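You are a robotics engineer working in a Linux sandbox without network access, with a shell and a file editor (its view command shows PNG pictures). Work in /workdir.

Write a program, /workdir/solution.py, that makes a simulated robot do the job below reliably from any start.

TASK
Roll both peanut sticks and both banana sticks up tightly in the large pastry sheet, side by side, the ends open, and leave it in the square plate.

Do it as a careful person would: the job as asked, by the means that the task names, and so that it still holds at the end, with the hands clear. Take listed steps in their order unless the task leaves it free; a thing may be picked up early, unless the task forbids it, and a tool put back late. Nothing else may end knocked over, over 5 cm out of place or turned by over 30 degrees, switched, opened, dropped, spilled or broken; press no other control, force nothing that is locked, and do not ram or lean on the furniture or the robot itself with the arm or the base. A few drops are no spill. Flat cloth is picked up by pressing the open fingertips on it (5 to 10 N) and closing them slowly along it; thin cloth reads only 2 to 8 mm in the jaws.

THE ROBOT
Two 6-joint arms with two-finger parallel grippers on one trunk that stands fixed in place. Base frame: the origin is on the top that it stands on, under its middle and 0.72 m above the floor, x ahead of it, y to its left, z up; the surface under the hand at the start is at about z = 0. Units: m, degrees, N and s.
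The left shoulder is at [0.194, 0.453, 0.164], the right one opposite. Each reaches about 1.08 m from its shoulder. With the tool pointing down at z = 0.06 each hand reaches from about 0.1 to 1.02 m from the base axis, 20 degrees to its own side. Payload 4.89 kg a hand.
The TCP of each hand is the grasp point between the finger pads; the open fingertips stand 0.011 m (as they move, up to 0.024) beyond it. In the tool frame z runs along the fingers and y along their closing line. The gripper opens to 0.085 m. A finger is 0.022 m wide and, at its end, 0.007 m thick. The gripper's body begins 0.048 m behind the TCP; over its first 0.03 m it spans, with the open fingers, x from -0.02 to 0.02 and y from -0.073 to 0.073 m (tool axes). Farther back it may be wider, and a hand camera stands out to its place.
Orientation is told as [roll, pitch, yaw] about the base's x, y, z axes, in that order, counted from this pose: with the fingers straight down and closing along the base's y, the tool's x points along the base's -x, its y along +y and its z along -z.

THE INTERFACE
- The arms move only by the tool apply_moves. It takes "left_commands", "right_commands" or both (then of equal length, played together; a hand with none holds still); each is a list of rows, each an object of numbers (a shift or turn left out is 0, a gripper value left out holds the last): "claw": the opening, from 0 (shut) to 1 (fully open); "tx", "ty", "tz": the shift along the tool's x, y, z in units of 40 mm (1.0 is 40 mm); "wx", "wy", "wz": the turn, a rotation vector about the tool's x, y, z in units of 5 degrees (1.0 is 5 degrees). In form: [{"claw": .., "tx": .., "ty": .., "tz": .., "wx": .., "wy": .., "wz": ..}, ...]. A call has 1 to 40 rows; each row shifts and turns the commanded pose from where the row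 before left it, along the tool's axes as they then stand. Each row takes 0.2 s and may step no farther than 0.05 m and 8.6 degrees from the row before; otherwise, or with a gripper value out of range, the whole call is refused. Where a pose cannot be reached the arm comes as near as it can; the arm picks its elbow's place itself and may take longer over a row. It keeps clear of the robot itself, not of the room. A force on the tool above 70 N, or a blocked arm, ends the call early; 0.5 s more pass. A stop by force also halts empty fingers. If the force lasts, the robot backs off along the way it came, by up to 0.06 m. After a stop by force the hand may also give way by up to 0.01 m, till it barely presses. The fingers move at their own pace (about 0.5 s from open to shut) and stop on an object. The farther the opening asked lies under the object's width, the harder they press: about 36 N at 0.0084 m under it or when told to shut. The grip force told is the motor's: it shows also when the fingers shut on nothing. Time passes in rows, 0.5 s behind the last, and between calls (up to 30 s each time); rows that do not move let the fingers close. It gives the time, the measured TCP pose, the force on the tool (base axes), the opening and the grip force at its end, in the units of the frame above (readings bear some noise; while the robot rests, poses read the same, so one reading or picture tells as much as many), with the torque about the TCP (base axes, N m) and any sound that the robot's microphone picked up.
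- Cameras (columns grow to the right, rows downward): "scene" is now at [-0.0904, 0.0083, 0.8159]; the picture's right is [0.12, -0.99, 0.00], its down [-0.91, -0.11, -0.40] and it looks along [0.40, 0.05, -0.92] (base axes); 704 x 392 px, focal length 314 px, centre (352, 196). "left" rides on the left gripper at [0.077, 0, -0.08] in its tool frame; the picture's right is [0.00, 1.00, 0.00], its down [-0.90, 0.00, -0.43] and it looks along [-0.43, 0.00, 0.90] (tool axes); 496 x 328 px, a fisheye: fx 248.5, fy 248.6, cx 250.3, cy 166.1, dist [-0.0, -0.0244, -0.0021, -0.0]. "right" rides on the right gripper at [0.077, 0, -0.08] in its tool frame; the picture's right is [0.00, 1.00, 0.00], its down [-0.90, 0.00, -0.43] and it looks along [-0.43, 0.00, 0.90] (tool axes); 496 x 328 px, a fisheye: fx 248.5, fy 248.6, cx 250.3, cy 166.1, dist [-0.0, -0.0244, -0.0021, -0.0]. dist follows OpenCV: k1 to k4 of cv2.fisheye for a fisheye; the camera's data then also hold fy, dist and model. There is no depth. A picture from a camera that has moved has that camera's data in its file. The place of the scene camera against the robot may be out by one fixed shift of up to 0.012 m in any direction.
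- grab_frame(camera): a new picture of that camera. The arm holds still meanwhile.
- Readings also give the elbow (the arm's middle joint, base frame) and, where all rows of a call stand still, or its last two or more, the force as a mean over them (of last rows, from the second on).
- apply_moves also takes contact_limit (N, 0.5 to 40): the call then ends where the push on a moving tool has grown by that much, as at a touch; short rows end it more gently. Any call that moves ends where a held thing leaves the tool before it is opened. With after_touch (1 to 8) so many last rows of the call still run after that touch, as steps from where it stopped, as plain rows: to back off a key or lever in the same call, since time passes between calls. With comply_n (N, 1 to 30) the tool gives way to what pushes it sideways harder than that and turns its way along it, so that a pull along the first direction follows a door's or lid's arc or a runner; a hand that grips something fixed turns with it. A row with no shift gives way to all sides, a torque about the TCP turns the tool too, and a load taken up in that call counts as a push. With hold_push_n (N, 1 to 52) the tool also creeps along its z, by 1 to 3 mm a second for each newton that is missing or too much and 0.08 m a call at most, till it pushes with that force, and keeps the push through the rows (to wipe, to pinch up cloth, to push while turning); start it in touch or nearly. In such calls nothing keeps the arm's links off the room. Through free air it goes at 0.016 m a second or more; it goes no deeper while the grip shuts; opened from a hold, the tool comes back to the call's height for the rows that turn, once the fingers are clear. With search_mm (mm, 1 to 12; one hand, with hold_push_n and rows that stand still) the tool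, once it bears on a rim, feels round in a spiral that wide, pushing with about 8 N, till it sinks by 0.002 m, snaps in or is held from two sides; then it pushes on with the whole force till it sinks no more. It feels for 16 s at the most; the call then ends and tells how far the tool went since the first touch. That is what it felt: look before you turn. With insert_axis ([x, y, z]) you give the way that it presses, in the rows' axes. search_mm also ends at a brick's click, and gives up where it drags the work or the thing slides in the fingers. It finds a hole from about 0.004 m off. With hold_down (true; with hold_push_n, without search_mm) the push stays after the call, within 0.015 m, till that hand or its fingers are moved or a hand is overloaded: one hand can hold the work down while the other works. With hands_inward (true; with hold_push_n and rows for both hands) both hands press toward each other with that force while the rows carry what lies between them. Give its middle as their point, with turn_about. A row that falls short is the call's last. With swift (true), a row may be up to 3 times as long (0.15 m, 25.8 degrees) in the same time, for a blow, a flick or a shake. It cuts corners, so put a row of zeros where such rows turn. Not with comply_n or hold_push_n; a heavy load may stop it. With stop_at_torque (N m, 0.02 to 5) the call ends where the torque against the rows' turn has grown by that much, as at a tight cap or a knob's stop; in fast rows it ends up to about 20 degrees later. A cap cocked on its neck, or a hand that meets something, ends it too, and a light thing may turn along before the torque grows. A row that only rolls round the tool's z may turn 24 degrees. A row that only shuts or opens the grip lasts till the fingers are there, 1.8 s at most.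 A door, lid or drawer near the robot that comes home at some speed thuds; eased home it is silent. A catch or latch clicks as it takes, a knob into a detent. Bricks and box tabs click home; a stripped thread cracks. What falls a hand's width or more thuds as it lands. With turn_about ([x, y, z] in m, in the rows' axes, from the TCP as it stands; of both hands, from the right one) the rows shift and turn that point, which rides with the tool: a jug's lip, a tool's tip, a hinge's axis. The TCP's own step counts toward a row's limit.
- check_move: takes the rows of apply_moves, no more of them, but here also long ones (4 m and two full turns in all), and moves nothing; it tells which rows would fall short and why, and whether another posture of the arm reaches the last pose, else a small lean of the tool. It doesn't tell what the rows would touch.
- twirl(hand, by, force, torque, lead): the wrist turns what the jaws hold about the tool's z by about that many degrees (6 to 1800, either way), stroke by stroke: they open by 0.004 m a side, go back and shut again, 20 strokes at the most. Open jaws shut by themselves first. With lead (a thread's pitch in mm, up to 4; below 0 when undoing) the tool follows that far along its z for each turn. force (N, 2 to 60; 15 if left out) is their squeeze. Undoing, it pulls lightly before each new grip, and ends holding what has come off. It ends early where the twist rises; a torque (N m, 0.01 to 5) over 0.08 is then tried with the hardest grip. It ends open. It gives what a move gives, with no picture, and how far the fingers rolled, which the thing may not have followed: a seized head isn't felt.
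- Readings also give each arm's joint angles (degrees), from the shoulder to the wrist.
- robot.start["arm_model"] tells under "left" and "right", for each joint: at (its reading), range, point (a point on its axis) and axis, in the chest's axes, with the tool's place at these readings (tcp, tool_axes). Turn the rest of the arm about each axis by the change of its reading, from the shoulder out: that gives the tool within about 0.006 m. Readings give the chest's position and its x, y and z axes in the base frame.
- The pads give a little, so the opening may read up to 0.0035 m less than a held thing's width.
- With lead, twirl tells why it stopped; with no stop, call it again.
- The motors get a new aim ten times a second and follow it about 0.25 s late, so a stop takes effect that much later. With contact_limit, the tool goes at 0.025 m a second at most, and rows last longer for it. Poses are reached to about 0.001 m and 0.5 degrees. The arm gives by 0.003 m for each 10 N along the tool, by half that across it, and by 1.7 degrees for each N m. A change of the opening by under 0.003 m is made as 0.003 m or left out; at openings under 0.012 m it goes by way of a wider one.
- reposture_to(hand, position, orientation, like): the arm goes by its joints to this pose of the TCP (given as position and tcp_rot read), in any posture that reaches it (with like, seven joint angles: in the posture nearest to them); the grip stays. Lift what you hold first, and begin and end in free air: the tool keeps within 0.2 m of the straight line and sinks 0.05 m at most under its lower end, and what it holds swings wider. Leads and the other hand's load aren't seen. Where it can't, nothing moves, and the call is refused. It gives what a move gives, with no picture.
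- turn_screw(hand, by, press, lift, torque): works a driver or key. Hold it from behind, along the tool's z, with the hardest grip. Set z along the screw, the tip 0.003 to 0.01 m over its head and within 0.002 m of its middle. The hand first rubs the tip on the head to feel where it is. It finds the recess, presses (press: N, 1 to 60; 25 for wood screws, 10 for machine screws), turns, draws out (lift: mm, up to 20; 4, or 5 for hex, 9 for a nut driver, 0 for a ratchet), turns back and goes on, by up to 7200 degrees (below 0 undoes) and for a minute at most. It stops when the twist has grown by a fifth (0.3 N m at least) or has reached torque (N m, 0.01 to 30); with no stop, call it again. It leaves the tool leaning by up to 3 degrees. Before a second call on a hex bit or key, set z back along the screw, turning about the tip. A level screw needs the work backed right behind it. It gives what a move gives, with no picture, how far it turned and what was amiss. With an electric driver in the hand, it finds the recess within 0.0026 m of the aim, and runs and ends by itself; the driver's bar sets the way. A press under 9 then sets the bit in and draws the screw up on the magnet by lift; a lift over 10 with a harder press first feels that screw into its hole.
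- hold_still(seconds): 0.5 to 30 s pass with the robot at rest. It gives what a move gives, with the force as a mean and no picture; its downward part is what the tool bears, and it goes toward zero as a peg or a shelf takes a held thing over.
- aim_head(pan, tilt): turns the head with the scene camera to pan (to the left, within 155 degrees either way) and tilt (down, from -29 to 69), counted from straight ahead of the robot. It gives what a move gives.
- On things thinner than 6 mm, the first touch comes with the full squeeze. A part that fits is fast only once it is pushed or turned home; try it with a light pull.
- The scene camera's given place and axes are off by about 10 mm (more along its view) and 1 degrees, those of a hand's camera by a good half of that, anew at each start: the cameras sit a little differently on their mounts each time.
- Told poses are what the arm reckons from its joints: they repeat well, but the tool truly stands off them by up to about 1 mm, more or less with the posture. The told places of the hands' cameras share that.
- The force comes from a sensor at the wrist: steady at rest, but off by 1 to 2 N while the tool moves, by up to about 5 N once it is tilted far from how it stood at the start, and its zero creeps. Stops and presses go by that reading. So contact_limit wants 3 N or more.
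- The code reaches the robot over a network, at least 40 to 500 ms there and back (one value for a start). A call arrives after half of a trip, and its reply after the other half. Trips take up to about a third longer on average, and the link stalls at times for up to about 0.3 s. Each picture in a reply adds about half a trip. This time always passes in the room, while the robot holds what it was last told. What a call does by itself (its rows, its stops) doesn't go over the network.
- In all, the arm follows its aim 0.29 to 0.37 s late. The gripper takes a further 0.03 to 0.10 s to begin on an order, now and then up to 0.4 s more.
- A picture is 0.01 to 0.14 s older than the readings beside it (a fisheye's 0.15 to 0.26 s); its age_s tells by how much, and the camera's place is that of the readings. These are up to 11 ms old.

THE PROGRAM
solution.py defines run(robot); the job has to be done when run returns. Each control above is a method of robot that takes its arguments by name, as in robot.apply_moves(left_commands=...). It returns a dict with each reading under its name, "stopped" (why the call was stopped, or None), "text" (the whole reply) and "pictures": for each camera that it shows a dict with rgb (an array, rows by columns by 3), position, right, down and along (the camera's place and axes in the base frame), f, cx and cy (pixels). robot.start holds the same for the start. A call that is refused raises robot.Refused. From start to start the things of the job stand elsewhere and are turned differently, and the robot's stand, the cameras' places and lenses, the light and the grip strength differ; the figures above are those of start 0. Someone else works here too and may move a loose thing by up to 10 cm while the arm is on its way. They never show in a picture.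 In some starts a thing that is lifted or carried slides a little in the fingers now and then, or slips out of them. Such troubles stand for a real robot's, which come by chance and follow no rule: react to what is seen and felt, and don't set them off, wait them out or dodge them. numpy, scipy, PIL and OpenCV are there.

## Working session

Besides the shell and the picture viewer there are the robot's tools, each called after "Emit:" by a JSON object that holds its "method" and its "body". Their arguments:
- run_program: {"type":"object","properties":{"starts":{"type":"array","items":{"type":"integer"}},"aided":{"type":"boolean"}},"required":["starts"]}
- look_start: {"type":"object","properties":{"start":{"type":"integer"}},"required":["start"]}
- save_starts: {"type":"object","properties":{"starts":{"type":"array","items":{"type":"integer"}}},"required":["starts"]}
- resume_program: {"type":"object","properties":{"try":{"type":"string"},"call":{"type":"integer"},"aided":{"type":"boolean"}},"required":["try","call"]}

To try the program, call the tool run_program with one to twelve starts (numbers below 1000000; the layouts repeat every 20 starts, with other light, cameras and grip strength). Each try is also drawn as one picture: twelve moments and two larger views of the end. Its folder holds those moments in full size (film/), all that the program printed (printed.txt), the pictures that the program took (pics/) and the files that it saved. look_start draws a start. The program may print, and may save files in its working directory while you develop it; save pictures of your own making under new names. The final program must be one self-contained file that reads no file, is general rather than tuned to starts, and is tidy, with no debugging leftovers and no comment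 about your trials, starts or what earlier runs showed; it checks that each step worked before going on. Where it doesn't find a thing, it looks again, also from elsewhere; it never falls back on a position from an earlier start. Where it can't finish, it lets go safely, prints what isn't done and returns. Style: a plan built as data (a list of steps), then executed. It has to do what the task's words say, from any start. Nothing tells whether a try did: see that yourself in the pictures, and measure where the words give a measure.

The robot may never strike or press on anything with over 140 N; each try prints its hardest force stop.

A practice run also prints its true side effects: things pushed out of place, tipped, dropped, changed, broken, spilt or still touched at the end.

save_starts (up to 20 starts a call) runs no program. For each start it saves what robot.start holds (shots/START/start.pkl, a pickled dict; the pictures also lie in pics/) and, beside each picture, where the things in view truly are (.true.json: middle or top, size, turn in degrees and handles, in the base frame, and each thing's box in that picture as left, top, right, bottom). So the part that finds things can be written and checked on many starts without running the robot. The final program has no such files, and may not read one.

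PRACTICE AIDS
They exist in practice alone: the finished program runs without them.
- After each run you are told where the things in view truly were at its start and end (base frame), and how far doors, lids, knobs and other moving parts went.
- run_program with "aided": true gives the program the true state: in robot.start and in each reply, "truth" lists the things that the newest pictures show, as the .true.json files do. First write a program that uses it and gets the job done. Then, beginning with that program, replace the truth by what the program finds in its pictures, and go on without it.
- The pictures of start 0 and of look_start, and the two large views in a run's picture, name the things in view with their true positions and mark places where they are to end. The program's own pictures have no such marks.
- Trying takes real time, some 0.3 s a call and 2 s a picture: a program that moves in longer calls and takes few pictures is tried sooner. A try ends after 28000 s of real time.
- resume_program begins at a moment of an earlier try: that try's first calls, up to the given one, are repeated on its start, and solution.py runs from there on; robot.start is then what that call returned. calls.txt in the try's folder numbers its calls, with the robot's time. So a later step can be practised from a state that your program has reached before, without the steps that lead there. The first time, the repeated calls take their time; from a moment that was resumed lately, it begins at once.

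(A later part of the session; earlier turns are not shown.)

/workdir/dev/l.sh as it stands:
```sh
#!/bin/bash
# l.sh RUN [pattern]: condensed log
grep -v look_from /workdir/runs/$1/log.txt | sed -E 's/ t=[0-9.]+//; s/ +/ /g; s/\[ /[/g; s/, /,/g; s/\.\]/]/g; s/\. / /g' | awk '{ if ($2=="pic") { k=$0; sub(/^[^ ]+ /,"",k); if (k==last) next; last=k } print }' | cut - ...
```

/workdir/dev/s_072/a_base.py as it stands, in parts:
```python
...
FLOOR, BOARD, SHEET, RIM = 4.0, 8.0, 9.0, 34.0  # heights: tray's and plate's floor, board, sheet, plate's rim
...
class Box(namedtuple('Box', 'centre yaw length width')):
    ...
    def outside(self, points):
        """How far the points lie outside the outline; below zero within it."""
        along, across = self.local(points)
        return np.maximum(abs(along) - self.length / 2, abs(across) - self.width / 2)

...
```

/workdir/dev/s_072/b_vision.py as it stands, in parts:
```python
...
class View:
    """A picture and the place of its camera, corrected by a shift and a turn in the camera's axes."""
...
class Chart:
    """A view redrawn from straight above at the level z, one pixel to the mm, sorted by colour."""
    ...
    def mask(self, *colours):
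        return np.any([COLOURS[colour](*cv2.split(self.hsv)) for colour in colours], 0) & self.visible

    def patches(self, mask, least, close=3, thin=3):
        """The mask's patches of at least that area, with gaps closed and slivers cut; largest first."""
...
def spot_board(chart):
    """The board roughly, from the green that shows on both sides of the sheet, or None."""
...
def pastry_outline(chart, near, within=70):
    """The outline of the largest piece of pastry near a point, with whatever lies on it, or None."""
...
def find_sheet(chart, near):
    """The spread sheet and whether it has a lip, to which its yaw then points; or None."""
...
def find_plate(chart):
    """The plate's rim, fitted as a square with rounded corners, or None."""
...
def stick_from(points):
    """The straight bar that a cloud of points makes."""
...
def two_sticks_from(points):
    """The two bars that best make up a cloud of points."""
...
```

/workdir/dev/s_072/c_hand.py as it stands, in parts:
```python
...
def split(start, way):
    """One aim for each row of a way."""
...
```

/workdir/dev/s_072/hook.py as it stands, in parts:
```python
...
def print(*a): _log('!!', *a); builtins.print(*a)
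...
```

```bash
cd /workdir; sed -n '/def squeeze/,/def shut_on/p;/def clasp_roll/,/def let_go/p;/def serve/,/def inspect/p' dev/s_053/d_job.py; grep -n "ROLL_\|LOOSE\|WIPE" dev/s_053/a_base.py dev/s_050/a_base.py dev/s_066/a_base.py; sed -n '/def serve/,/def inspect/p' dev/s_066/d_job.py
```

```text
    def squeeze(self, pose, opening, least, most):
        """Close on something until the jaws press within the given forces; returns the opening."""
        for _ in range(6):
            self.hand.move(pose(opening, rows=3))
            if least <= self.hand.grip <= most:
                return opening
            opening += np.clip((self.hand.grip - (least + most) / 2) / self.stiffness * 0.8, -1.5, 2)
            self.hand.move(pose(opening + 5, rows=2))  # the jaws make no small steps
        raise Failed('the jaws found no gentle hold')

    def descend(self, aim, slack):
        """Lower the hand to the aim. A touch within the slack above it ends the way; returns by how much."""
        if self.hand.move(aim._replace(pace=5.0), contact_limit=9):
            return 0.0
        early = self.hand.aim.position[2] - aim.position[2] + 1.5
        if early > slack:
            raise Failed('something is in the way of the fingers')
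        return early

    def shift_sticks(self, kind, count, bundle, goal):
        """Take one stick or a pair, which the jaws push together, and lay it down at the goal."""
        hand, width = self.hand, count * STICK_WIDTH
        wide = min(OPEN, bundle.width + 9)
        nearer = nearest(bundle.yaw, goal.yaw)
        lifted = raised(bundle.centre, max(bundle.centre[2], goal.centre[2]) + 45)
        for yaw, lean in product((nearer, nearest(nearer + 180, -50, 360)), (20, 28, 36, 44)):
            high = corners_at(lifted, yaw, lean, wide)
            over = corners_at(goal.centre + 42 * UP, goal.yaw, lean, wide)
            if hand.reaches(*hand.route(high), corners_at(bundle.centre, yaw, lean, wide), high, over):
                break
        else:
            raise Failed('the sticks are out of reach')
        hand.move(*hand.route(high), corners_at(bundle.centre + 24 * UP, yaw, lean, wide))
        low = bundle.centre + 2.2 * UP
        low = low + self.descend(corners_at(low, yaw, lean, wide), 9) * UP
        pose = partial(corners_at, low, yaw, lean)
        hand.move(*map(pose, np.linspace(wide - 4, width + 2, int((wide - width) / 4.6) + 1)))
        opening = self.squeeze(pose, count * STICK_GRIP[kind], 1.5, 6.5)
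        if abs(hand.width - width) > 3:
            raise Failed('the jaws did not get the sticks')
        down = partial(corners_at, goal.centre + 2.7 * UP, goal.yaw, lean)
        if not hand.move(corners_at(lifted, yaw, lean, opening, pace=15),
                         corners_at(goal.centre + 42 * UP, goal.yaw, lean, opening), down(opening, pace=10),
                         holding=True):
            raise Failed('the sticks slipped from the fingers')
        hand.move(down(width + 6, rows=3), corners_at(goal.centre + 52 * UP, goal.yaw, lean, width + 6, pace=15))

    def pair_up(self, kind, sticks):
        """Bring two sticks that lie apart next to each other on the free part of the sheet."""
        section = self.from_hanging_end()
        slots = [Box(section.origin + distance * heading(section.yaw) + SHEET * UP, section.yaw - 90, 0, 0)
                 for distance in (32, 60)]
        sticks = sorted(sticks, key=lambda stick: apart(stick.centre, slots[0].centre))
        slots.sort(key=lambda slot: -apart(slot.centre, sticks[1].centre))
        for stick, slot in zip(sticks, slots):
            stick, = self.see_sticks(kind, stick.centre, 1)
            self.shift_sticks(kind, 1, stick._replace(width=STICK_WIDTH + 4), slot)
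        self.stick_places[kind] = (slots[0].centre + slots[1].centre) / 2

    def drag_sheet(self, point, yaw, shift, angle):
        """Press two fingertips on the sheet at a point, and move and turn it with them."""
        hand, point = self.hand, raised(point, SHEET)
        yaw = nearest(yaw, -45 - angle / 2)
        pose = partial(tips_at, axes=pointing(yaw), opening=50)
        hand.move(*hand.route(pose(point + 45 * UP)), pose(point + 5 * UP, pace=25), pose(point - 1.7 * UP, rows=2))
        start, rows = hand.aim, max(2, abs(angle) / 24)
        hand.move(*(Aim(start.position + shift * part, turn(UP, angle * part) @ start.axes, 50, rows, 3.0)
                    for part in (1 / 3, 2 / 3, 1)), hold_push_n=6)
        hand.move(tips_at(point + shift + 40 * UP, pointing(yaw + angle), 50, pace=20))

    def slide_sheet(self, goal, angle):
        """Move the sheet by its middle to the goal, and turn it."""
        middle, shift = self.sheet.centre, raised(goal - self.sheet.centre, 0)
        if abs(angle) > 45:  # one turn, about the point that stays in place, does both
            middle, shift = middle + shift / 2 + np.cross(UP, shift) / 2 * cos(angle / 2) / sin(angle / 2), 0 * shift
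        lag = np.clip(0.2 * angle, -6.5, 6.5)  # of the sheet behind the fingers
        self.drag_sheet(middle, self.sheet.yaw + 90, shift, angle + lag)

    def pull_sheet(self, distance):
        """Move the sheet lengthwise by its leading end, so that it does not buckle."""
        lead = self.sheet.point(60 * np.sign(distance))
        self.drag_sheet(lead, self.sheet.yaw, distance * heading(self.sheet.yaw), 0)

    def clasp_pile(self, shift=0.0):
        """Press the pile together from both sides, and slide it that far across itself."""
        section = Section(self.pile.centre, self.pile.yaw + 90)
        z = SHEET + 2.5
        self.hand.move(*self.hand.route(section.at(0, 50, 45)))
        self.descend(section.at(0, z, 45), 0)
        self.hand.move(section.at(0, z, 40), section.at(0, z, 36))
        opening = self.squeeze(partial(section.at, 0, z), 2 * STICK_WIDTH - 0.2, 1.0, 7)
        width = self.hand.width
        self.hand.move(section.at(shift, z, opening, pace=3.0), section.at(shift, z, 39, rows=2),
                       section.at(shift, 60, 39, pace=16))
        self.pile = self.pile._replace(centre=self.pile.point(0, shift))
        if abs(width - 2 * STICK_WIDTH) > 3.5:
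            raise Failed('the sticks do not lie close together')

    def scoop(self, section):
        """Slip one finger under the hanging end, lift it and shut the jaws on it."""
        under = partial(section.at, finger=-1)
        way = [(-5, 2.3, -20, 2), (2, 2.4, -20, 3), (2.5, 6, -23, 1), (3.5, 10, -27, 1), (7, 14, -31, 1), (11, 16, -35, 1)]
        self.hand.move(*self.hand.route(section.at(5, 70, 22, -10)), under(-6, 30, 22, -20), under(-5, 8, 22, -20, pace=20))
        self.hand.move(*(under(distance, z, 22, tilt, rows=rows) for distance, z, tilt, rows in way),
                       *(under(12, 16, opening, -35) for opening in (16, 10, 5, 0, 0)))
        self.stiffness = np.clip(self.hand.grip / 8.4, 2, 6)

    def pinch_lip(self, section):
        """Shut the upright jaws on the standing lip."""
        self.hand.move(*self.hand.route(section.at(12, 60, 26)), section.at(12, 30, 26), section.at(12, 11, 26, rows=3),
                       *(section.at(distance, 11, opening)
                         for distance, opening in ((12.5, 18), (13, 11), (14, 5), (LIP, 0), (LIP, 0))))

    def pluck(self, section):
        """Pick up an end that lies flat: push its edge into a loop with one finger and shut on that."""
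        hand, outer = self.hand, partial(section.at, finger=-1)
        hand.move(*hand.route(outer(-4, 60, 40, -4)), outer(-4, 14, 40, -4), outer(-4, BOARD, 40, -4, rows=2))
        hand.move(hand.aim._replace(position=hand.aim.position + 12 * heading(section.yaw), rows=4), hold_push_n=3)
        hand.move(*(outer(distance, SHEET + 0.7, opening)
                    for distance, opening in ((8, 40), (10, 30), (12, 20), (14, 12), (16, 7), (18, 3), (20, 0), (20, 0))))

    def wind(self, section, held, top, tilt):
        """Swing the end that is held at that distance up and round the pile, keeping it taut, and let go."""
        hand = self.hand
        side = section.distance(self.pile.centre) - STICK_WIDTH
        radius = side - held
        way = [section.at(side - radius * cos(angle), SHEET + radius * sin(angle), 0, tilt * (1 - angle / 88))
               for angle in (12, 24, 36, 48, 60, 72, 88)]
        radius -= top - SHEET - 1  # from here on it bends round the pile's upper edge
        z = top + np.clip(34.5 - radius, 4, 8.5)  # the lower finger has to clear the pile
        last = np.degrees(np.arccos((z - top) / radius))
        distance = side + radius * sin(last)
        for tilt in (60, 52, 45, 39, 33, 26, 20, 14, 8):
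            if hand.reaches(section.at(side, 70, 0), section.at(distance + 3, z, 0, tilt + 1)):
                break
        way += [section.at(side + radius * sin(angle), top + radius * cos(angle), 0, tilt * angle / last)
                for angle in np.linspace(0, last, 9)[1:]]
        hand.move(*way)
        away = [section.at(distance, z, opening, tilt, 1) for opening in (7, 14)]
        if tilt > 40:
            away += [section.at(distance + 16 * sin(tilt - 10), z + 16 * cos(tilt - 10), 14, tilt - 5, 1, rows=3),
                     section.at(distance + 10, 75, 14)]
        else:
            away += [section.at(distance - 8, z + 13, 28, tilt / 2, -1, rows=3), section.at(distance - 8, 66, 40, 0, -1, rows=3)]
        hand.move(*away)

    def clasp_roll(self, section, z, near, far, slack=0.0):
    def clasp_roll(self, section, z, near, far, slack=0.0):
        """Come down on both sides of the roll, at those distances, and close the jaws on it loosely."""
        """Come down on both sides of the roll, at those distances, and close the jaws on it loosely."""
        middle, wide = (far - near) / 2, near + far
        middle, wide = (far - near) / 2, near + far
        self.hand.move(*self.hand.route(section.at(middle, 60, wide)), section.at(middle, 48, wide))
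        self.hand.move(*self.hand.route(section.at(middle, 60, wide)), section.at(middle, 48, wide))
        z += self.descend(section.at(middle, z, wide), slack)
        z += self.descend(section.at(middle, z, wide), slack)
        parts = np.linspace(1, 0, int((wide - LOOSE) / 4) + 1)[1:]
        parts = np.linspace(1, 0, int((wide - LOOSE) / 4) + 1)[1:]
        self.hand.move(*(section.at(middle * part, z, LOOSE + (wide - LOOSE) * part) for part in parts),
        self.hand.move(*(section.at(middle * part, z, LOOSE + (wide - LOOSE) * part) for part in parts),
                       section.at(0, z, LOOSE))
                       section.at(0, z, LOOSE))
        return z
        return z


    def release_roll(self, section, z):
    def release_roll(self, section, z):
        """Open so wide that no finger brushes the flap up, and rise."""
        """Open so wide that no finger brushes the flap up, and rise."""
        self.hand.move(section.at(0, z, 46), section.at(2, z, 60, rows=2), section.at(2, 60, 60, pace=16))
        self.hand.move(section.at(0, z, 46), section.at(2, z, 60, rows=2), section.at(2, 60, 60, pace=16))


    def let_go(self):
    def let_go(self):
        """Set down what the jaws hold, open them and rise clear."""
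        hand = self.hand
        if hand.holds() and hand.width > 8:
            hand.move(hand.aim._replace(position=raised(hand.aim.position, 25), pace=5.0), contact_limit=5)
        loose = hand.aim._replace(opening=min(OPEN, max(hand.aim.opening, hand.width) + 8), rows=2)
        hand.move(loose, loose._replace(position=raised(loose.position, max(loose.position[2], 110)), pace=15.0))

    # ---- the steps

    def take_position(self):
        """Bring the left hand in over the table and swing the right arm round out of its way."""
        x, y, z = self.hand.aim.position
        places = []
        if y > 720:  # beyond the screen that stands beside the table: clear its rail and go over it
            y = max(y, 990) if z < 380 else y
            places = [(x, y, z), (x, y, 470)]
        places += [(420, 500, 470 if places else max(z, 260)), (380, 250, 260)]
        self.robot.aim_head(**HEAD_ASIDE)
        right = Hand(self.robot, 'right')
        right.move(Aim(np.array([280, -190, 340]), pointing(-20)),
                   *(Aim([60, -420, 340] + 285 * heading(angle), pointing(-20)) for angle in range(65, 146, 20)))
        self.hand.move(*(Aim(np.array(place, float), pointing(0)) for place in places))

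    def survey(self):
        """Find the board and the plate, and calibrate the hand's camera on the board."""
        for view in self.scene_views():
            self.board = spot_board(Chart(view, [380, 0], BOARD, 450))
            self.plate = find_plate(Chart(view, [380, 0], RIM, 450))
            if self.board and self.plate:
                break
        else:
            raise Failed('the board and the plate are not to be seen')
        rough = self.board
        board = self.search('the board', lambda view: spot_board(Chart(view, rough.centre, BOARD, 260)),
                            rough.centre, 215, rough.yaw)
        views = []
        for aside, swing, z in ((0, -180, 190), (0, -90, 150), (-55, 0, 170), (55, 0, 200)):
            aim = Aim(raised(board.point(0, aside), z + 15 * self.attempt), pointing(board.yaw + swing))
            if self.hand.reaches(*self.hand.route(aim)):
                views.append(self.hand.look_from(aim))
        result = calibrate(views, board.centre)
        if result is None:
            raise Failed('the views of the board do not agree')
        self.hand.mount, self.board = result

    def find_filling(self):
        """Note roughly where the sticks lie, looking round the board if need be."""
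        for azimuth, distance in ((90, 55), (90, 150), (45, 150), (-90, 120), (-45, 150), (0, 100)):
            point = self.board.centre + distance * heading(self.board.yaw + azimuth)
            view = self.hand.look_at(point, 190, self.board.yaw)
            for kind in {'peanut', 'banana'} - set(self.stick_places) if view else ():
                sticks = find_sticks(Chart(view, point, FLOOR + STICK_SIGHT, 330), kind, lambda bar: None)
                sticks = sorted(sticks, key=lambda stick: stick.centre[2] != FLOOR)[:2]
                if len(sticks) == 2:
                    self.stick_places[kind] = (sticks[0].centre + sticks[1].centre) / 2
            if len(self.stick_places) == 2:
                return
        raise Failed('the sticks are not all to be seen')

    def lay_sheet(self):
        """Slide the sheet until it lies across the board with a plain end hanging over the right edge."""
        for slides in range(6):
            self.see_sheet()
            end = self.sheet.point(-self.sheet.length / 2)
            angle = nearest(self.board.yaw + 90 - self.sheet.yaw, -60, 360)
            allowed = 1 if slides < 3 else 1.6
            if abs(self.board.local(end)[0]) > 14 * allowed or abs(angle) > (4 if self.has_lip else 7) * allowed:
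                length = min(self.sheet.length, SHEET_LENGTH)
                self.slide_sheet(self.board.point(0, (length - self.board.width) / 2 - OVERHANG), angle)
            elif abs(self.overhang(end) - OVERHANG) > 2.5 * allowed:
                self.pull_sheet(self.overhang(end) - OVERHANG)
            else:
                return
        raise Failed('the sheet does not follow the fingers')

    def crimp_lip(self):
        """Fold the hanging end up so that it stays standing and can be gripped from above later."""
        if self.attempt:
            self.lay_sheet()
        if self.has_lip:
            return
        section = self.from_hanging_end()
        self.scoop(section)
        self.hand.move(section.at(14, 17, 0, -18, rows=3), section.at(15, 15, 0, rows=3),
                       section.at(15, BOARD, 0, rows=3), section.at(15, BOARD, 0, rows=2))
        self.hand.move(*(section.at(15, 10, opening) for opening in (0, 10, 26, 26)), section.at(15, 60, 26, rows=3))
        self.see_sheet()
        if not self.has_lip:
            raise Failed('the lip did not stay up')

    def lay_pair(self, kind, layer):
        """Lay both sticks of a kind side by side across the sheet, as the pile's lower or upper layer."""
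        if layer == 0:
            if self.attempt:
                self.see_sheet()
            centre = self.sheet.point(self.sheet.length / 2 - INNER_FLAP - STICK_WIDTH)
            self.pile = Box(raised(centre, SHEET), nearest(self.sheet.yaw + 90, 0), STICK_LENGTH, 2 * STICK_WIDTH)
        goal = self.pile._replace(centre=self.pile.centre + layer * STICK_WIDTH * UP)
        for moves in range(3):
            sticks = self.see_sticks(kind, self.stick_places[kind])
            self.stick_places[kind] = (sticks[0].centre + sticks[1].centre) / 2
            pair = side_by_side(sticks)
            if pair is None:
                self.pair_up(kind, sticks)
                continue
            along, across = goal.local(pair.centre)
            if abs(along) < 7 and abs(across) < 4.5 and pair.width < 42 and abs(nearest(pair.yaw - goal.yaw, 0)) < 7:
                return
            self.shift_sticks(kind, 2, pair, goal)
            self.stick_places[kind] = goal.centre
        raise Failed(f'the {kind} sticks do not lie on the pile yet')

    def wind_inner_flap(self):
        """Take the sheet by its lip and wind that end over the pile."""
        reach = self.see_end(1)
        if reach < 55:  # it has bunched up beside the pile
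            section = Section(self.pile.centre, self.pile.yaw + 90)
            self.release_roll(section, self.clasp_roll(section, SHEET + 3, 24, reach + 5))
        elif self.attempt < 3:
            unfolded = np.clip(INNER_FLAP + STICK_WIDTH, reach, reach + LIP)
            section = Section(self.pile.point(0, unfolded), self.pile.yaw - 90)
            self.pinch_lip(section)
            self.wind(section, LIP, PILE_TOP, 0)
        else:
            section = Section(self.pile.point(0, reach), self.pile.yaw - 90)
            self.pluck(section)
            self.wind(section, 20, PILE_TOP, 0)
        _, spread, bare = self.see_pile()
        if spread > 40 or bare > 0.6 and reach >= 55:
            raise Failed('the inner flap does not lie over the sticks')

    def wind_outer_flap(self):
        """Take the hanging end and wind it round the pile and the inner flap."""
        reach = self.see_end(-1)
        excess = self.overhang(self.pile.point(0, -reach)) - OVERHANG
        if reach > 85 and abs(excess) > (2 if self.attempt else 4):
            self.clasp_pile(excess)
            reach = self.see_end(-1)
        section = Section(self.pile.point(0, -reach), self.pile.yaw + 90)
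        if self.overhang(section.origin) > 5 and self.attempt < 3:
            self.scoop(section)
            self.wind(section, 12, PILE_TOP + 1, -35)
        elif reach > 55:
            self.pluck(section)
            self.wind(section, 20, PILE_TOP + 1, 0)
        spread, _, bare = self.see_pile()
        if spread > 36 or bare > 0.6:
            raise Failed('the outer flap does not lie round the roll')
        self.roll = self.pile._replace(centre=raised(self.pile.centre, BOARD))

    def close_roll(self):
        """Should the inner flap have fallen open meanwhile, wind it on the outside."""
        if self.see_pile()[1] > 48:
            self.roll = self.roll._replace(yaw=self.pile.yaw + 180)
            self.wind_inner_flap()

    def tighten(self):
        """Wipe the outer flap down near both ends of the roll, without a squeeze that would push the sticks out."""
        for along in (-40, 40):
            section = Section(self.roll.point(along), self.roll.yaw + 90)
            if self.hand.reaches(*self.hand.route(section.at(-3, 60, 56)), section.at(0, BOARD + 4, 36)):
                self.release_roll(section, self.clasp_roll(section, BOARD + 4, 31, WIPE))

    def choose_landing(self):
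        """Find a place in the plate's well that keeps clear of what lies there already."""
        def finder(view):
            plate = find_plate(Chart(view, self.plate.centre, RIM, 280))
            return plate and (plate, plate_contents(Chart(view, plate.centre, FLOOR + 5), plate))

        self.plate, contents = self.search('the plate', finder, self.plate.centre, 230, -30)
        centre, yaw = self.plate.centre, -45
        if len(contents):
            yaw = nearest(bearing(contents.mean(0) - centre) + 90, -30)
            gaps = Box(centre, yaw, 0, 0).local(contents)[1]
            centre = centre - np.sign(gaps.mean()) * np.clip(48 - abs(gaps).min(), 0, 16) * heading(yaw + 90)
        self.landing = Box(centre, yaw, 0, 0)

    def in_plate(self, roll):
        return apart(roll.centre, self.plate.centre) < 30

    def carry_roll(self, opening):
        """Carry the roll to its landing place, following the plate if that has been moved, and set it down."""
        def go(*way):
            if not self.hand.move(*way, holding=True):
                self.roll = Box(raised(self.hand.aim.position, FLOOR), self.hand.yaw, 0, 0)
                raise Failed('the roll slipped from the fingers')

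        held = self.hand.aim._replace(opening=opening)
        lift = [held._replace(position=held.position + rise * UP, rows=rows) for rise, rows in ((8, 1), (48, 3))]
        for z in (60, 150, 60, 150):
            landing = Section(self.landing.centre, self.landing.yaw + 90)
            go(*lift, landing.at(0, z, opening), landing.at(0, z, opening))
            lift = []
            plate = find_plate(Chart(self.hand.look(), self.plate.centre, RIM, 300))
            if plate and apart(plate.centre, self.plate.centre) < 15:
                break
            if plate:
                self.landing = self.landing._replace(centre=self.landing.centre + plate.centre - self.plate.centre)
                self.plate = self.plate._replace(centre=plate.centre)
        self.roll = self.landing
        landing = Section(self.landing.centre, self.landing.yaw + 90)
        go(landing.at(0, 25, opening), landing.at(0, FLOOR + 3.8, opening, pace=8))
        self.release_roll(landing, FLOOR + 3.8)

    def serve(self):
    def serve(self):
        """Clasp the roll in the middle, which also presses the outer flap home, and put it in the plate."""
        """Clasp the roll in the middle, which also presses the outer flap home, and put it in the plate."""
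        roll = self.see_roll(self.roll)
        roll = self.see_roll(self.roll)
        if not self.in_plate(roll):
        if not self.in_plate(roll):
            untouched = self.attempt == 0 and apart(roll.centre, self.roll.centre) < 15
            untouched = self.attempt == 0 and apart(roll.centre, self.roll.centre) < 15
            self.roll = self.roll if untouched else roll
            self.roll = self.roll if untouched else roll
            section = Section(self.roll.centre, self.roll.yaw + 90)
            section = Section(self.roll.centre, self.roll.yaw + 90)
            near = min(roll.width / 2 - section.distance(roll.centre) + 6, OPEN / 2)
            near = min(roll.width / 2 - section.distance(roll.centre) + 6, OPEN / 2)
            z = self.clasp_roll(section, self.roll.centre[2] + 4, max(near, 28), WIPE if untouched else near, 12)
            z = self.clasp_roll(section, self.roll.centre[2] + 4, max(near, 28), WIPE if untouched else near, 12)
            self.carry_roll(self.squeeze(partial(section.at, 0, z), 34.8 - 5 / self.stiffness, 3.2, 11))
            self.carry_roll(self.squeeze(partial(section.at, 0, z), 34.8 - 5 / self.stiffness, 3.2, 11))
            roll = self.see_roll(self.roll)
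            roll = self.see_roll(self.roll)
        self.roll = roll
        self.roll = roll
        if not self.in_plate(roll):
        if not self.in_plate(roll):
            raise Failed('the roll does not lie in the plate')
            raise Failed('the roll does not lie in the plate')


    def inspect(self):
    def inspect(self):
        """Make sure that the roll has stayed closed."""
        self.roll = self.see_roll(self.roll) if self.attempt else self.roll
        if self.roll.width > WIDEST_ROLL:
            raise Failed('the roll has come open')


# -------------------------------------------------------------------------------------------- plan

Step = namedtuple('Step', 'title action arguments attempts')

PLAN = [
    Step('bring the arms into position', Job.take_position, (), 1),
    Step('find the board and the plate', Job.survey, (), 3),
    Step('find the sticks', Job.find_filling, (), 2),
    Step('lay the sheet across the board', Job.lay_sheet, (), 2),
    Step('crimp a lip into the hanging end', Job.crimp_lip, (), 4),
    Step('turn the sheet round', Job.lay_sheet, (), 2),
    Step('lay the peanut sticks on the sheet', Job.lay_pair, ('peanut', 0), 4),
    Step('lay the banana sticks on them', Job.lay_pair, ('banana', 1), 4),
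    Step('press the sticks together', Job.clasp_pile, (), 2),
    Step('wind the inner flap round the sticks', Job.wind_inner_flap, (), 4),
    Step('wind the outer flap round them', Job.wind_outer_flap, (), 4),
    Step('close the roll on both sides', Job.close_roll, (), 4),
    Step('tighten the roll', Job.tighten, (), 2),
    Step('find room in the plate', Job.choose_landing, (), 2),
    Step('put the roll in the plate', Job.serve, (), 5),
    Step('leave the roll tightly closed', Job.inspect, (), 2),
]


def carry_out(job, step):
    """Try a step until it works; after each failure the hand lets go and rises."""
    for job.attempt in range(step.attempts):
        try:
            step.action(job, *step.arguments)
            return True
        except (Failed, job.robot.Refused) as trouble:
            print(f'Could not {step.title}: {trouble}.')
        try:
            job.let_go()
        except (Failed, job.robot.Refused) as trouble:
            print(f'Could not draw back: {trouble}.')
    return False


def run(robot):
    job = Job(robot)
    for number, step in enumerate(PLAN):
        if not carry_out(job, step):
            print('Not done: ' + '; '.join(step.title for step in PLAN[number:]) + '.')
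            return
    print('The roll lies in the plate.')
dev/s_053/a_base.py:33:WIPE = 25.0  # distance from the roll's middle at which a finger wipes the outer flap down
dev/s_053/a_base.py:34:LOOSE = 38.0  # opening that folds the pastry to the sticks but does not press them
dev/s_050/a_base.py:33:WIPE = 25.0  # distance from the roll's middle at which a finger wipes the outer flap down
dev/s_050/a_base.py:34:LOOSE = 38.0  # opening that folds the pastry to the sticks but does not press them
dev/s_066/a_base.py:33:WIPE = 25.0  # distance from the roll's middle at which a finger wipes the outer flap down
dev/s_066/a_base.py:34:LOOSE = 38.5  # opening that folds the pastry to the sticks but does not press them
dev/s_066/a_base.py:35:ROLL_GRIP = (34.8, 36.0)  # width of the roll between jaws that hold it, by how far its flaps overlap
dev/s_066/a_base.py:36:ROLL_HOLD = 6.0  # height of the fingertips over the underside of the roll that they carry
    def serve(self):
        """Clasp the roll in the middle, which also presses the outer flap home, and put it in the plate."""
        outline = self.see_roll()
        if self.in_plate(outline):
            return
        section = Section(self.roll.centre, self.roll.yaw + 90)
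        near, far = self.clear_of(outline)
        self.clasp_roll(section, self.roll.centre[2] + ROLL_HOLD, near, far if self.attempt else WIPE, 12)
        narrowest = min(ROLL_GRIP) - 1 - self.attempt  # jaws that close farther are making the pile buckle
        opening = self.squeeze(max(ROLL_GRIP) - 5 / self.stiffness, (3.2, 8.8), narrowest)
        self.try_lift()
        self.carry_roll(opening)
        if not self.in_plate(self.see_roll()):
            raise Failed('the roll does not lie in the plate')

    def inspect(self):
```

```bash
cd /workdir; dev/l.sh 072_start701 150 | sed -n '/== lay the peanut/,$p' | grep -v "^\[.*pic$" | grep -v "shift_sticks\|try_lift\|clasp_roll\|release_roll\|check<" | head -60;  ls runs/072_start701/v*.png | sed 's/.*\///' | tr '\n' ' '
```

```text
== lay the peanut sticks on the sheet call 88
 seen a peanut stick [B(243.8,302.9,4 y0.3 91.8x13.9) B(243.3,343.4,4 y0.4 90.8x13.9)]
[94] descend l5 p=[242.9 323.7 26.4] r=[0.1,20.1,0.3] F=[-0.5,-0.9,0.9] w=65.3 g=0.1 
[96] squeeze l2 p=[245.4 323.3 31.7] r=[0.1,20.0,0.3] F=[-0.9,-0.8,1.0] w=32.3 g=3.0 
[99] descend l9 p=[270.7 47.4 37.2] r=[-0.2,19.8,0.8] F=[-0.1,-0.9,0.5] w=32.3 g=2.8 
 seen a peanut stick [B(268.2,54.9,9 y2.0 91.8x15.8) B(268.2,39.0,9 y1.1 92.0x16.0)]
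== lay the banana sticks on them call 103
 seen a banana stick [B(243.1,221.2,4 y0.0 91.8x14.8) B(243.1,261.7,4 y0.1 91.8x15.7)]
[109] descend l5 p=[242.4 241.5 26.6] r=[0.1,20.0,-0.1] F=[-0.2,-0.9,1.3] w=66.6 g=0.0 
[111] squeeze l2 p=[244.6 241.6 32.3] r=[0.2,20.0,-0.1] F=[-0.8,-0.7,2.6] w=31.4 g=2.8 
[114] descend l8 p=[270.1 48 53.3] r=[0.5,20.1,0.7] F=[-0.4,-1.0,0.9] w=31.4 g=2.9 
!! Could not lay the banana sticks on them: a banana stick is not to be seen.
[131] let_go l4 p=[273 37.4 245.3] r=[0.2,0.2,-69.0] F=[-0.3,0.1,0.6] w=85.1 g=0.0 
!! Could not lay the banana sticks on them: a banana stick is not to be seen.
[147] let_go l4 p=[274.3 36.6 244.8] r=[-0.2,-0.1,-69.1] F=[-0.1,0.0,1.1] w=85.1 g=0.0 
!! Could not lay the banana sticks on them: a banana stick is not to be seen.
[163] let_go l4 p=[273.4 36.3 244.5] r=[0.3,0.2,-69.3] F=[-0.3,0.4,1.0] w=85.1 g=0.1 
 seen a banana stick [B(268.0,40.7,25 y1.0 93.2x20.4) B(267.0,60.7,25 y2.8 94.1x21.5)]
== press the sticks together call 169
[170] press_pile l3 p=[269.2 48.4 71.2] r=[-0.2,0.0,0.9] F=[-0.2,0.0,1.2] w=45.1 g=0.0 
[171] descend l8 p=[269.3 47.8 32.5] r=[-0.2,0.1,0.9] F=[-0.3,-0.1,0.9] w=45.1 g=0.1 
[172] press_pile l2 p=[269.4 47.6 33.6] r=[-0.2,0.0,0.9] F=[-0.6,-0.4,1.1] w=36.5 g=0.2 
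[173] press_pile l3 p=[268.5 48.4 34.9] r=[-0.2,0.0,0.9] F=[-0.3,-0.2,0.3] w=32.3 g=3.4 
[174] press_pile l7 p=[268.5 48.4 83.1] r=[-0.2,0.0,0.9] F=[-0.2,0.2,1.1] w=39.0 g=0.0 
== wind the inner flap round the sticks call 174
 seen the sheet's end 83.17
[178] pinch_lip l11 p=[268.2 126.5 35.3] r=[0.5,0.2,0.9] F=[0.2,-0.1,0.7] w=1.3 g=39.2 
[180] wind l15 p=[269.7 11.1 57.2] r=[60.3,0.3,0.6] F=[-1.8,0.9,0.1] w=0.6 g=39.0 
[181] wind l12 p=[269.7 22.1 100.2] r=[0.2,-0.1,0.7] F=[-0.3,-0.2,0.6] w=13.4 g=0.0 
 seen the pastry [90.95 22.13 False False]
== wind the outer flap round them call 184
 seen the sheet's end 104.14
[188] scoop l6 p=[270.3 -58.5 34.4] r=[20.1,0.2,0.9] F=[-1.2,0.0,0.9] w=22.4 g=0.0 
[189] scoop l14 p=[270.9 -58.5 35.7] r=[35.0,0.1,0.9] F=[-1.6,0.3,0.4] w=1.3 g=38.9 
[194] wind l15 p=[268.6 91.3 65.1] r=[-38.9,-0.2,0.9] F=[1.0,-0.8,1.9] w=1.3 g=38.4 
[195] wind l8 p=[267.8 88 88.5] r=[-0.1,0.0,1.0] F=[-0.7,-0.5,1.0] w=40.3 g=0.2 
 seen the pastry [20.67 26.91 False False]
== close the roll on both sides call 198
 seen the pastry [20.74 26.90 False False]
== tighten the roll call 201
[204] descend l8 p=[229.4 44.8 32.1] r=[0.0,0.1,1.0] F=[-0.1,-0.3,1.1] w=56.3 g=0.0 
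[209] descend l8 p=[309.2 45.3 31.4] r=[0.4,-0.1,1.0] F=[-0.1,0.4,0.9] w=56.3 g=0.1 
== find room in the plate call 211
 seen the plate [B(475.3,-150.6,4 y2.7 268.6x268.6) <2393>]
 landing B(472.6,-153.2,4 y-46.3 0.0x0.0)
== put the roll in the plate call 214
 seen a closed roll B(271.8,49.6,38 y1.6 127.0x44.1)
[219] descend l8 p=[269.2 45.7 33.2] r=[-0.1,-0.2,1.1] F=[0.0,-0.5,0.5] w=53.1 g=0.0 
[221] serve l3 p=[269.5 47.9 35.3] r=[0.1,0.2,0.5] F=[-0.3,-0.4,0.8] w=34.6 g=17.2 
[223] carry_roll l12 p=[472.9 -153.1 83.3] r=[-0.1,-0.1,-46.3] F=[-0.2,-0.4,0.1] w=31.4 g=4.1 
[225] carry_roll l1 p=[472.9 -152.8 63.6] r=[0.0,-0.1,-46.3] F=[-0.2,-0.5,0.2] w=31.4 g=4.9 
[226] descend l7 p=[472.9 -153.4 41.6] r=[-0.2,-0.4,-46.4] F=[-0.2,-0.1,0.5] w=34.6 g=0.3 stopped in row 7 (left hand): the force on the tool changed 
 seen a closed roll B(494.3,-129.4,34 y134.3 119.4x105.1)
 seen a closed roll B(495.8,-127.3,34 y134.7 119.1x106.2)
!! Could not put the roll in the plate: the roll does not lie in the plate.
[234] let_go l4 p=[501.8 -138.1 144.6] r=[0.1,0.2,-45.4] F=[-0.2,-0.3,0.7] w=85.1 g=0.0 
 seen a closed roll B(495.8,-127.3,34 y135.1 117.4x106.2)
!! Could not put the roll in the plate: the roll lies too wide open for the jaws.
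[238] let_go l4 p=[504.3 -136.1 143.4] r=[0.1,0.2,-45.4] F=[-0.7,-0.4,0.7] w=85.1 g=0.1 
 seen a closed roll B(495.8,-127.3,34 y135.0 117.4x106.1)
v006_survey.png v009_survey.png v012_survey.png v015_survey.png v018_survey.png v021_find_filling.png v024_lay_sheet.png v030_lay_sheet.png v036_lay_sheet.png v042_lay_sheet.png v048_lay_sheet.png v054_crimp_lip.png v061_crimp_lip.png v064_lay_sheet.png v070_lay_sheet.png v076_lay_sheet.png v082_lay_sheet.png v088_lay_sheet.png v091_lay_pair.png v103_lay_pair.png v106_lay_pair.png v118_lay_pair.png v121_lay_pair.png v124_lay_pair.png v127_lay_pair.png v130_lay_pair.png v134_lay_pair.png v137_lay_pair.png v140_lay_pair.png v143_lay_pair.png v146_lay_pair.png v150_lay_pair.png v153_lay_pair.png v156_lay_pair.png v159_lay_pair.png v162_lay_pair.png v166_lay_pair.png v169_lay_pair.png v177_wind_inner_flap.png v184_wind_inner_flap.png v187_wind_outer_flap.png v198_wind_outer_flap.png v201_close_roll.png v214_choose_landing.png v217_serve.png v224_serve.png v230_serve.png v233_serve.png v237_serve.png v241_serve.png v245_serve.png v249_serve.png 
```

```bash
cd /workdir; cat > dev/t1.py <<'E'
import glob, pickle, sys, os
for p in 'a_base b_vision c_hand d_job'.split(): exec(open(f'/workdir/dev/s/{p}.py').read())
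def load(f):
    t=pickle.load(open(f,'rb')); return View(t[0],t[1],t[2])
def fm(b): return f'({b.centre[0]:.1f},{b.centre[1]:.1f},{b.centre[2]:.0f} y{b.yaw:.1f} {b.length:.1f}x{b.width:.1f})'
def paint(ch):
    im=np.zeros(ch.hsv.shape,np.uint8)
    for k,c in dict(board=(0,160,0),sheet=(230,230,230),peanut=(0,60,160),banana=(0,220,255),tray=(200,100,140),plate=(255,160,0)).items(): im[ch.mask(k)]=c
    rgb=np.uint8(np.clip(cv2.cvtColor(ch.hsv,cv2.COLOR_HSV2BGR),0,1)*255)
    return np.hstack([rgb[::-1,::-1],im[::-1,::-1]])
E
cat > /tmp/a.py <<'E'
exec(open('/workdir/dev/t1.py').read())
ims=[]
for n in (118,121,124,169):
    v=load(glob.glob(f'/workdir/runs/072_start701/v{n}*.pkl')[0]); ch=Chart(v,[268,48],37,80)
    ims.append(cv2.resize(paint(ch),None,fx=2.2,fy=2.2,interpolation=cv2.INTER_NEAREST))
    for p in ch.patches(ch.mask('banana'),600,close=7,thin=7):
        pts=ch.places[p]; print(n,fm(stick_from(pts)),[fm(b) for b in two_sticks_from(pts)])
    print(ch.hsv[80,50:112:3].round(2).T)
cv2.imwrite('/tmp/m.png',np.vstack([np.hstack(ims[:2]),np.hstack(ims[2:])]))
E
python3 /tmp/a.py | cut -c1-220 | grep "^[0-9]"
```

```text
118 (257.0,56.5,37 y-25.8 114.6x60.4) ['(261.0,74.7,37 y-31.9 113.6x29.9)', '(265.3,40.0,37 y-14.3 92.9x31.5)']
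121 (257.8,61.6,37 y-34.2 123.5x66.3) ['(262.7,82.3,37 y-39.3 115.6x29.3)', '(266.9,42.6,37 y-14.0 95.6x34.1)']
124 (256.4,56.5,37 y-38.6 116.3x68.9) ['(266.4,71.1,37 y-39.1 116.8x34.3)', '(260.1,33.7,37 y-26.3 85.4x34.4)']
169 (267.5,50.6,37 y1.3 94.3x40.5) ['(267.1,60.6,37 y2.6 94.4x21.5)', '(268.0,40.6,37 y0.6 93.8x20.3)']
```

View /tmp/m.png

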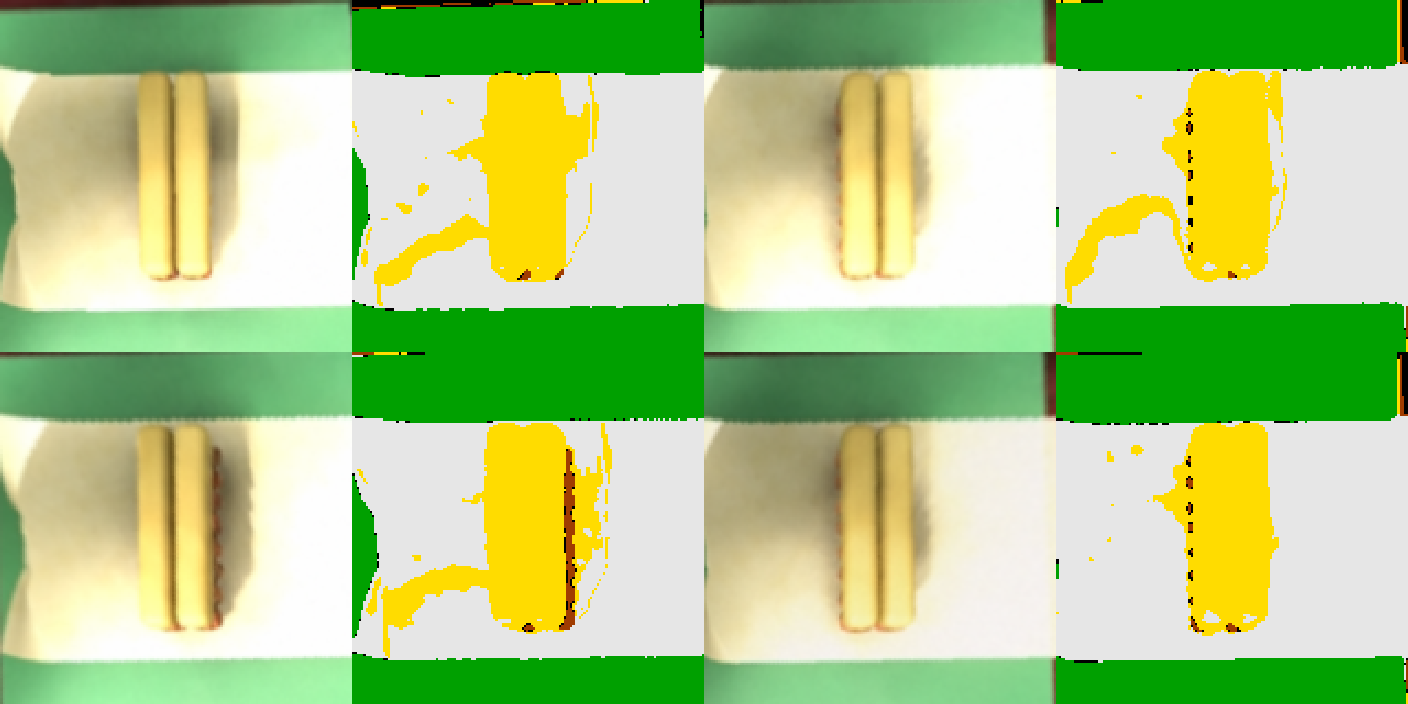

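```bash
cd /workdir; ls shots | wc -l; python3 - <<'E'
import json,glob
print(open('/workdir/shots/800/pics/000_scene.true.json').read()[:500])
E
cat > /tmp/a.py <<'E'
exec(open('/workdir/dev/t1.py').read())
import json
np.set_printoptions(suppress=True, precision=2, linewidth=200)
o=[]
for d in sorted(glob.glob('/workdir/shots/*')):
    s=pickle.load(open(d+'/start.pkl','rb')); v=View(s['pictures']['scene'])
    ch=Chart(v,[380,0],BOARD,450); b=spot_board(ch); pl=find_plate(Chart(v,[380,0],RIM,450))
    if b:
        rgb=cv2.cvtColor(ch.hsv,cv2.COLOR_HSV2RGB); ins=(b.outside(ch.places)<-6)&ch.mask('board'); G=np.median(rgb[ins],0)
        o.append(f"{os.path.basename(d)}:{G[0]/G[1]:.2f},{G[2]/G[1]:.2f}"+('' if pl else ' NOPLATE'))
    else: o.append(os.path.basename(d)+':NOBOARD'+('' if pl else ' NOPLATE'))
print(' '.join(o))
E
python3 /tmp/a.py; python3 - <<'E'
import cv2,numpy as np
a=cv2.imread('/workdir/runs/072_start708/film/00_0s.png'); print(a.shape)
import glob; print(glob.glob('/workdir/runs/072_start708/pics/*')[:8])
E
```

```text
80
{"time_s": 0.0, "things": [{"name": "plate", "top": [0.43, -0.151, 0.004], "size": [0.137, 0.137], "yaw": 90.0}, {"name": "large pastry sheet", "centre": [0.181, 0.062, 0.008], "corners": [[0.075, 0.112, 0.008], [0.091, -0.012, 0.008], [0.287, 0.012, 0.008], [0.272, 0.136, 0.008]], "top_z": 0.008, "own_corners": [[0.075, 0.112, 0.008], [0.091, -0.012, 0.008], [0.287, 0.012, 0.008], [0.272, 0.136, 0.008]], "lies_open": 1.0, "box": [292, 181, 341, 244]}, {"name": "peanut stick", "centre": [0.193, 
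0:0.52,0.74 1:0.58,0.68 10:0.54,0.74 100:0.58,0.68 101:0.55,0.72 102:0.59,0.70 103:0.57,0.74 104:0.54,0.73 105:0.60,0.66 106:0.55,0.71 107:0.58,0.69 108:0.59,0.69 109:0.59,0.72 11:0.61,0.68 110:0.56,0.69 111:0.58,0.69 112:0.56,0.75 113:0.56,0.73 114:0.56,0.72 115:0.62,0.70 116:0.60,0.66 117:0.57,0.71 118:0.57,0.71 119:0.58,0.70 12:0.57,0.70 120:0.58,0.72 121:0.58,0.70 124:0.59,0.68 125:0.57,0.71 127:0.61,0.71 128:0.57,0.72 13:0.59,0.70 130:0.56,0.70 131:0.54,0.71 14:0.60,0.70 140:0.58,0.70 141:0.61,0.68 147:0.58,0.70 148:0.60,0.65 15:0.56,0.71 150:0.53,0.74 151:0.62,0.68 16:0.58,0.69 161:0.59,0.69 168:0.60,0.71 17:0.54,0.74 171:0.55,0.72 18:0.56,0.70 181:0.58,0.73 188:0.56,0.73 19:0.58,0.67 191:0.54,0.77 2:0.57,0.72 3:0.56,0.73 4:0.57,0.67 5:0.56,0.71 6:0.60,0.65 7:0.61,0.69 8:0.55,0.72 800:0.62,0.75 801:0.55,0.72 802:0.59,0.69 803:0.59,0.64 804:0.58,0.70 805:0.56,0.68 806:0.58,0.73 807:0.61,0.71 808:0.56,0.69 809:0.54,0.71 810:0.58,0.70 811:0.63,0.67 812:0.54,0.73 813:0.56,0.72 814:0.58,0.69 815:0.56,0.72 816:0.60,0.64 817:0.60,0.70 818:0.53,0.75 819:0.60,0.69 9:0.60,0.69
(400, 640, 3)
['/workdir/runs/072_start708/pics/060_left.json', '/workdir/runs/072_start708/pics/000_scene.png', '/workdir/runs/072_start708/pics/034_left.json', '/workdir/runs/072_start708/pics/000_left.json', '/workdir/runs/072_start708/pics/000_left.png', '/workdir/runs/072_start708/pics/008_left.png', '/workdir/runs/072_start708/pics/000_scene.json', '/workdir/runs/072_start708/pics/015_left.png']
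```

```bash
cd /workdir; python3 - <<'E'
import cv2,numpy as np
r='/workdir/runs/072_start708/pics/'
a=cv2.imread(r+'000_scene.png'); b=cv2.imread(r+'000_left.png'); c=cv2.imread(r+'000_right.png')
f=lambda i: cv2.resize(i,None,fx=300/i.shape[0],fy=300/i.shape[0])
cv2.imwrite('/tmp/m.png',np.hstack([f(a),f(b),f(c)]))
# colour of the fingers in every left/right start picture
import glob,pickle
o=[]
for d in sorted(glob.glob('/workdir/shots/*')):
    for h in ('left','right'):
        im=cv2.imread(d+f'/pics/000_{h}.png')[:,:,::-1].astype(float)
        m=im[305:325,150:350].reshape(-1,3); m=np.median(m,0)
        o.append((m[0]/m[1],m[2]/m[1],d[15:],h))
o.sort(); print([(round(x[0],2),round(x[1],2),x[2],x[3][0]) for x in o[:5]+o[-8:]])
m=np.median(b[305:325,150:350,::-1].reshape(-1,3),0); print(m)
E
```

```text
[(np.float64(0.75), np.float64(0.89), '121', 'l'), (np.float64(0.8), np.float64(0.87), '113', 'r'), (np.float64(0.82), np.float64(0.91), '0', 'r'), (np.float64(0.82), np.float64(0.86), '168', 'l'), (np.float64(0.84), np.float64(0.92), '101', 'r'), (np.float64(1.18), np.float64(1.29), '151', 'l'), (np.float64(1.27), np.float64(1.51), '4', 'l'), (np.float64(1.27), np.float64(1.24), '127', 'l'), (np.float64(1.33), np.float64(1.56), '800', 'l'), (np.float64(1.33), np.float64(1.48), '804', 'l'), (np.float64(1.36), np.float64(1.31), '7', 'l'), (np.float64(1.4), np.float64(1.55), '108', 'l'), (np.float64(1.54), np.float64(1.23), '148', 'l')]
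[36. 26. 18.]
```

View /tmp/m.png

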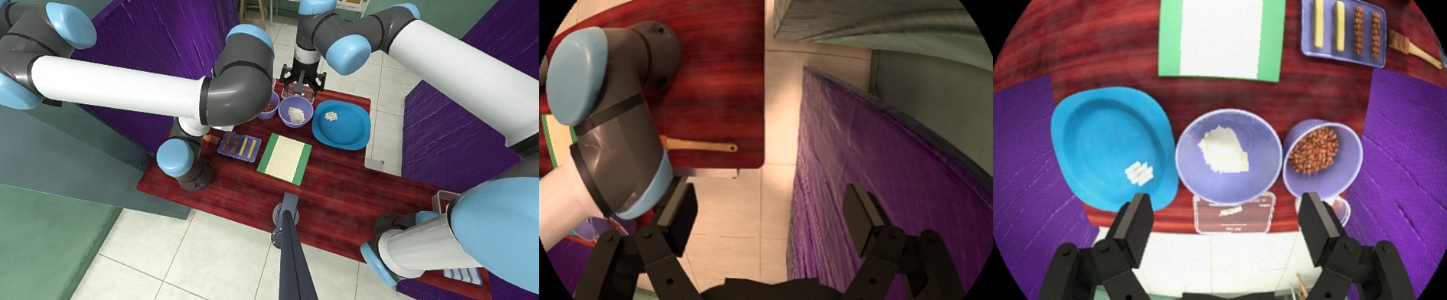

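```bash
cd /workdir; cat > /tmp/a.py <<'E'
exec(open('/workdir/dev/t1.py').read())
ims=[]
for f,c in (('072_start700/v055',(182,60)),('072_start700/v058',(182,60)),('072_start700/v076',(182,60)),('072_start704/v036',(199,58))):
    v=load(glob.glob(f'/workdir/runs/{f}*.pkl')[0]); ch=Chart(v,c,8,125)
    im=paint(ch); o=pastry_outline(ch,np.array([*c,8.]))
    ij=np.int32(o[:,:2]-ch.corner); im[249-ij[:,0],499-ij[:,1]]=(0,0,255)
    ims.append(cv2.resize(im,None,fx=1.5,fy=1.5,interpolation=cv2.INTER_NEAREST))
    s=find_sheet(ch,np.array([*c,8.])); print(f,fm(s[0]),s[1])
cv2.imwrite('/tmp/m.png',np.vstack([np.hstack(ims[:2]),np.hstack(ims[2:])]))
E
python3 /tmp/a.py
```

```text
072_start700/v055 (181.9,56.6,8 y274.7 191.2x121.8) True
072_start700/v058 (182.2,56.6,8 y94.7 191.5x121.5) True
072_start700/v076 (183.1,54.1,8 y97.3 187.1x120.7) True
072_start704/v036 (199.0,57.5,8 y271.3 207.0x121.1) False
```

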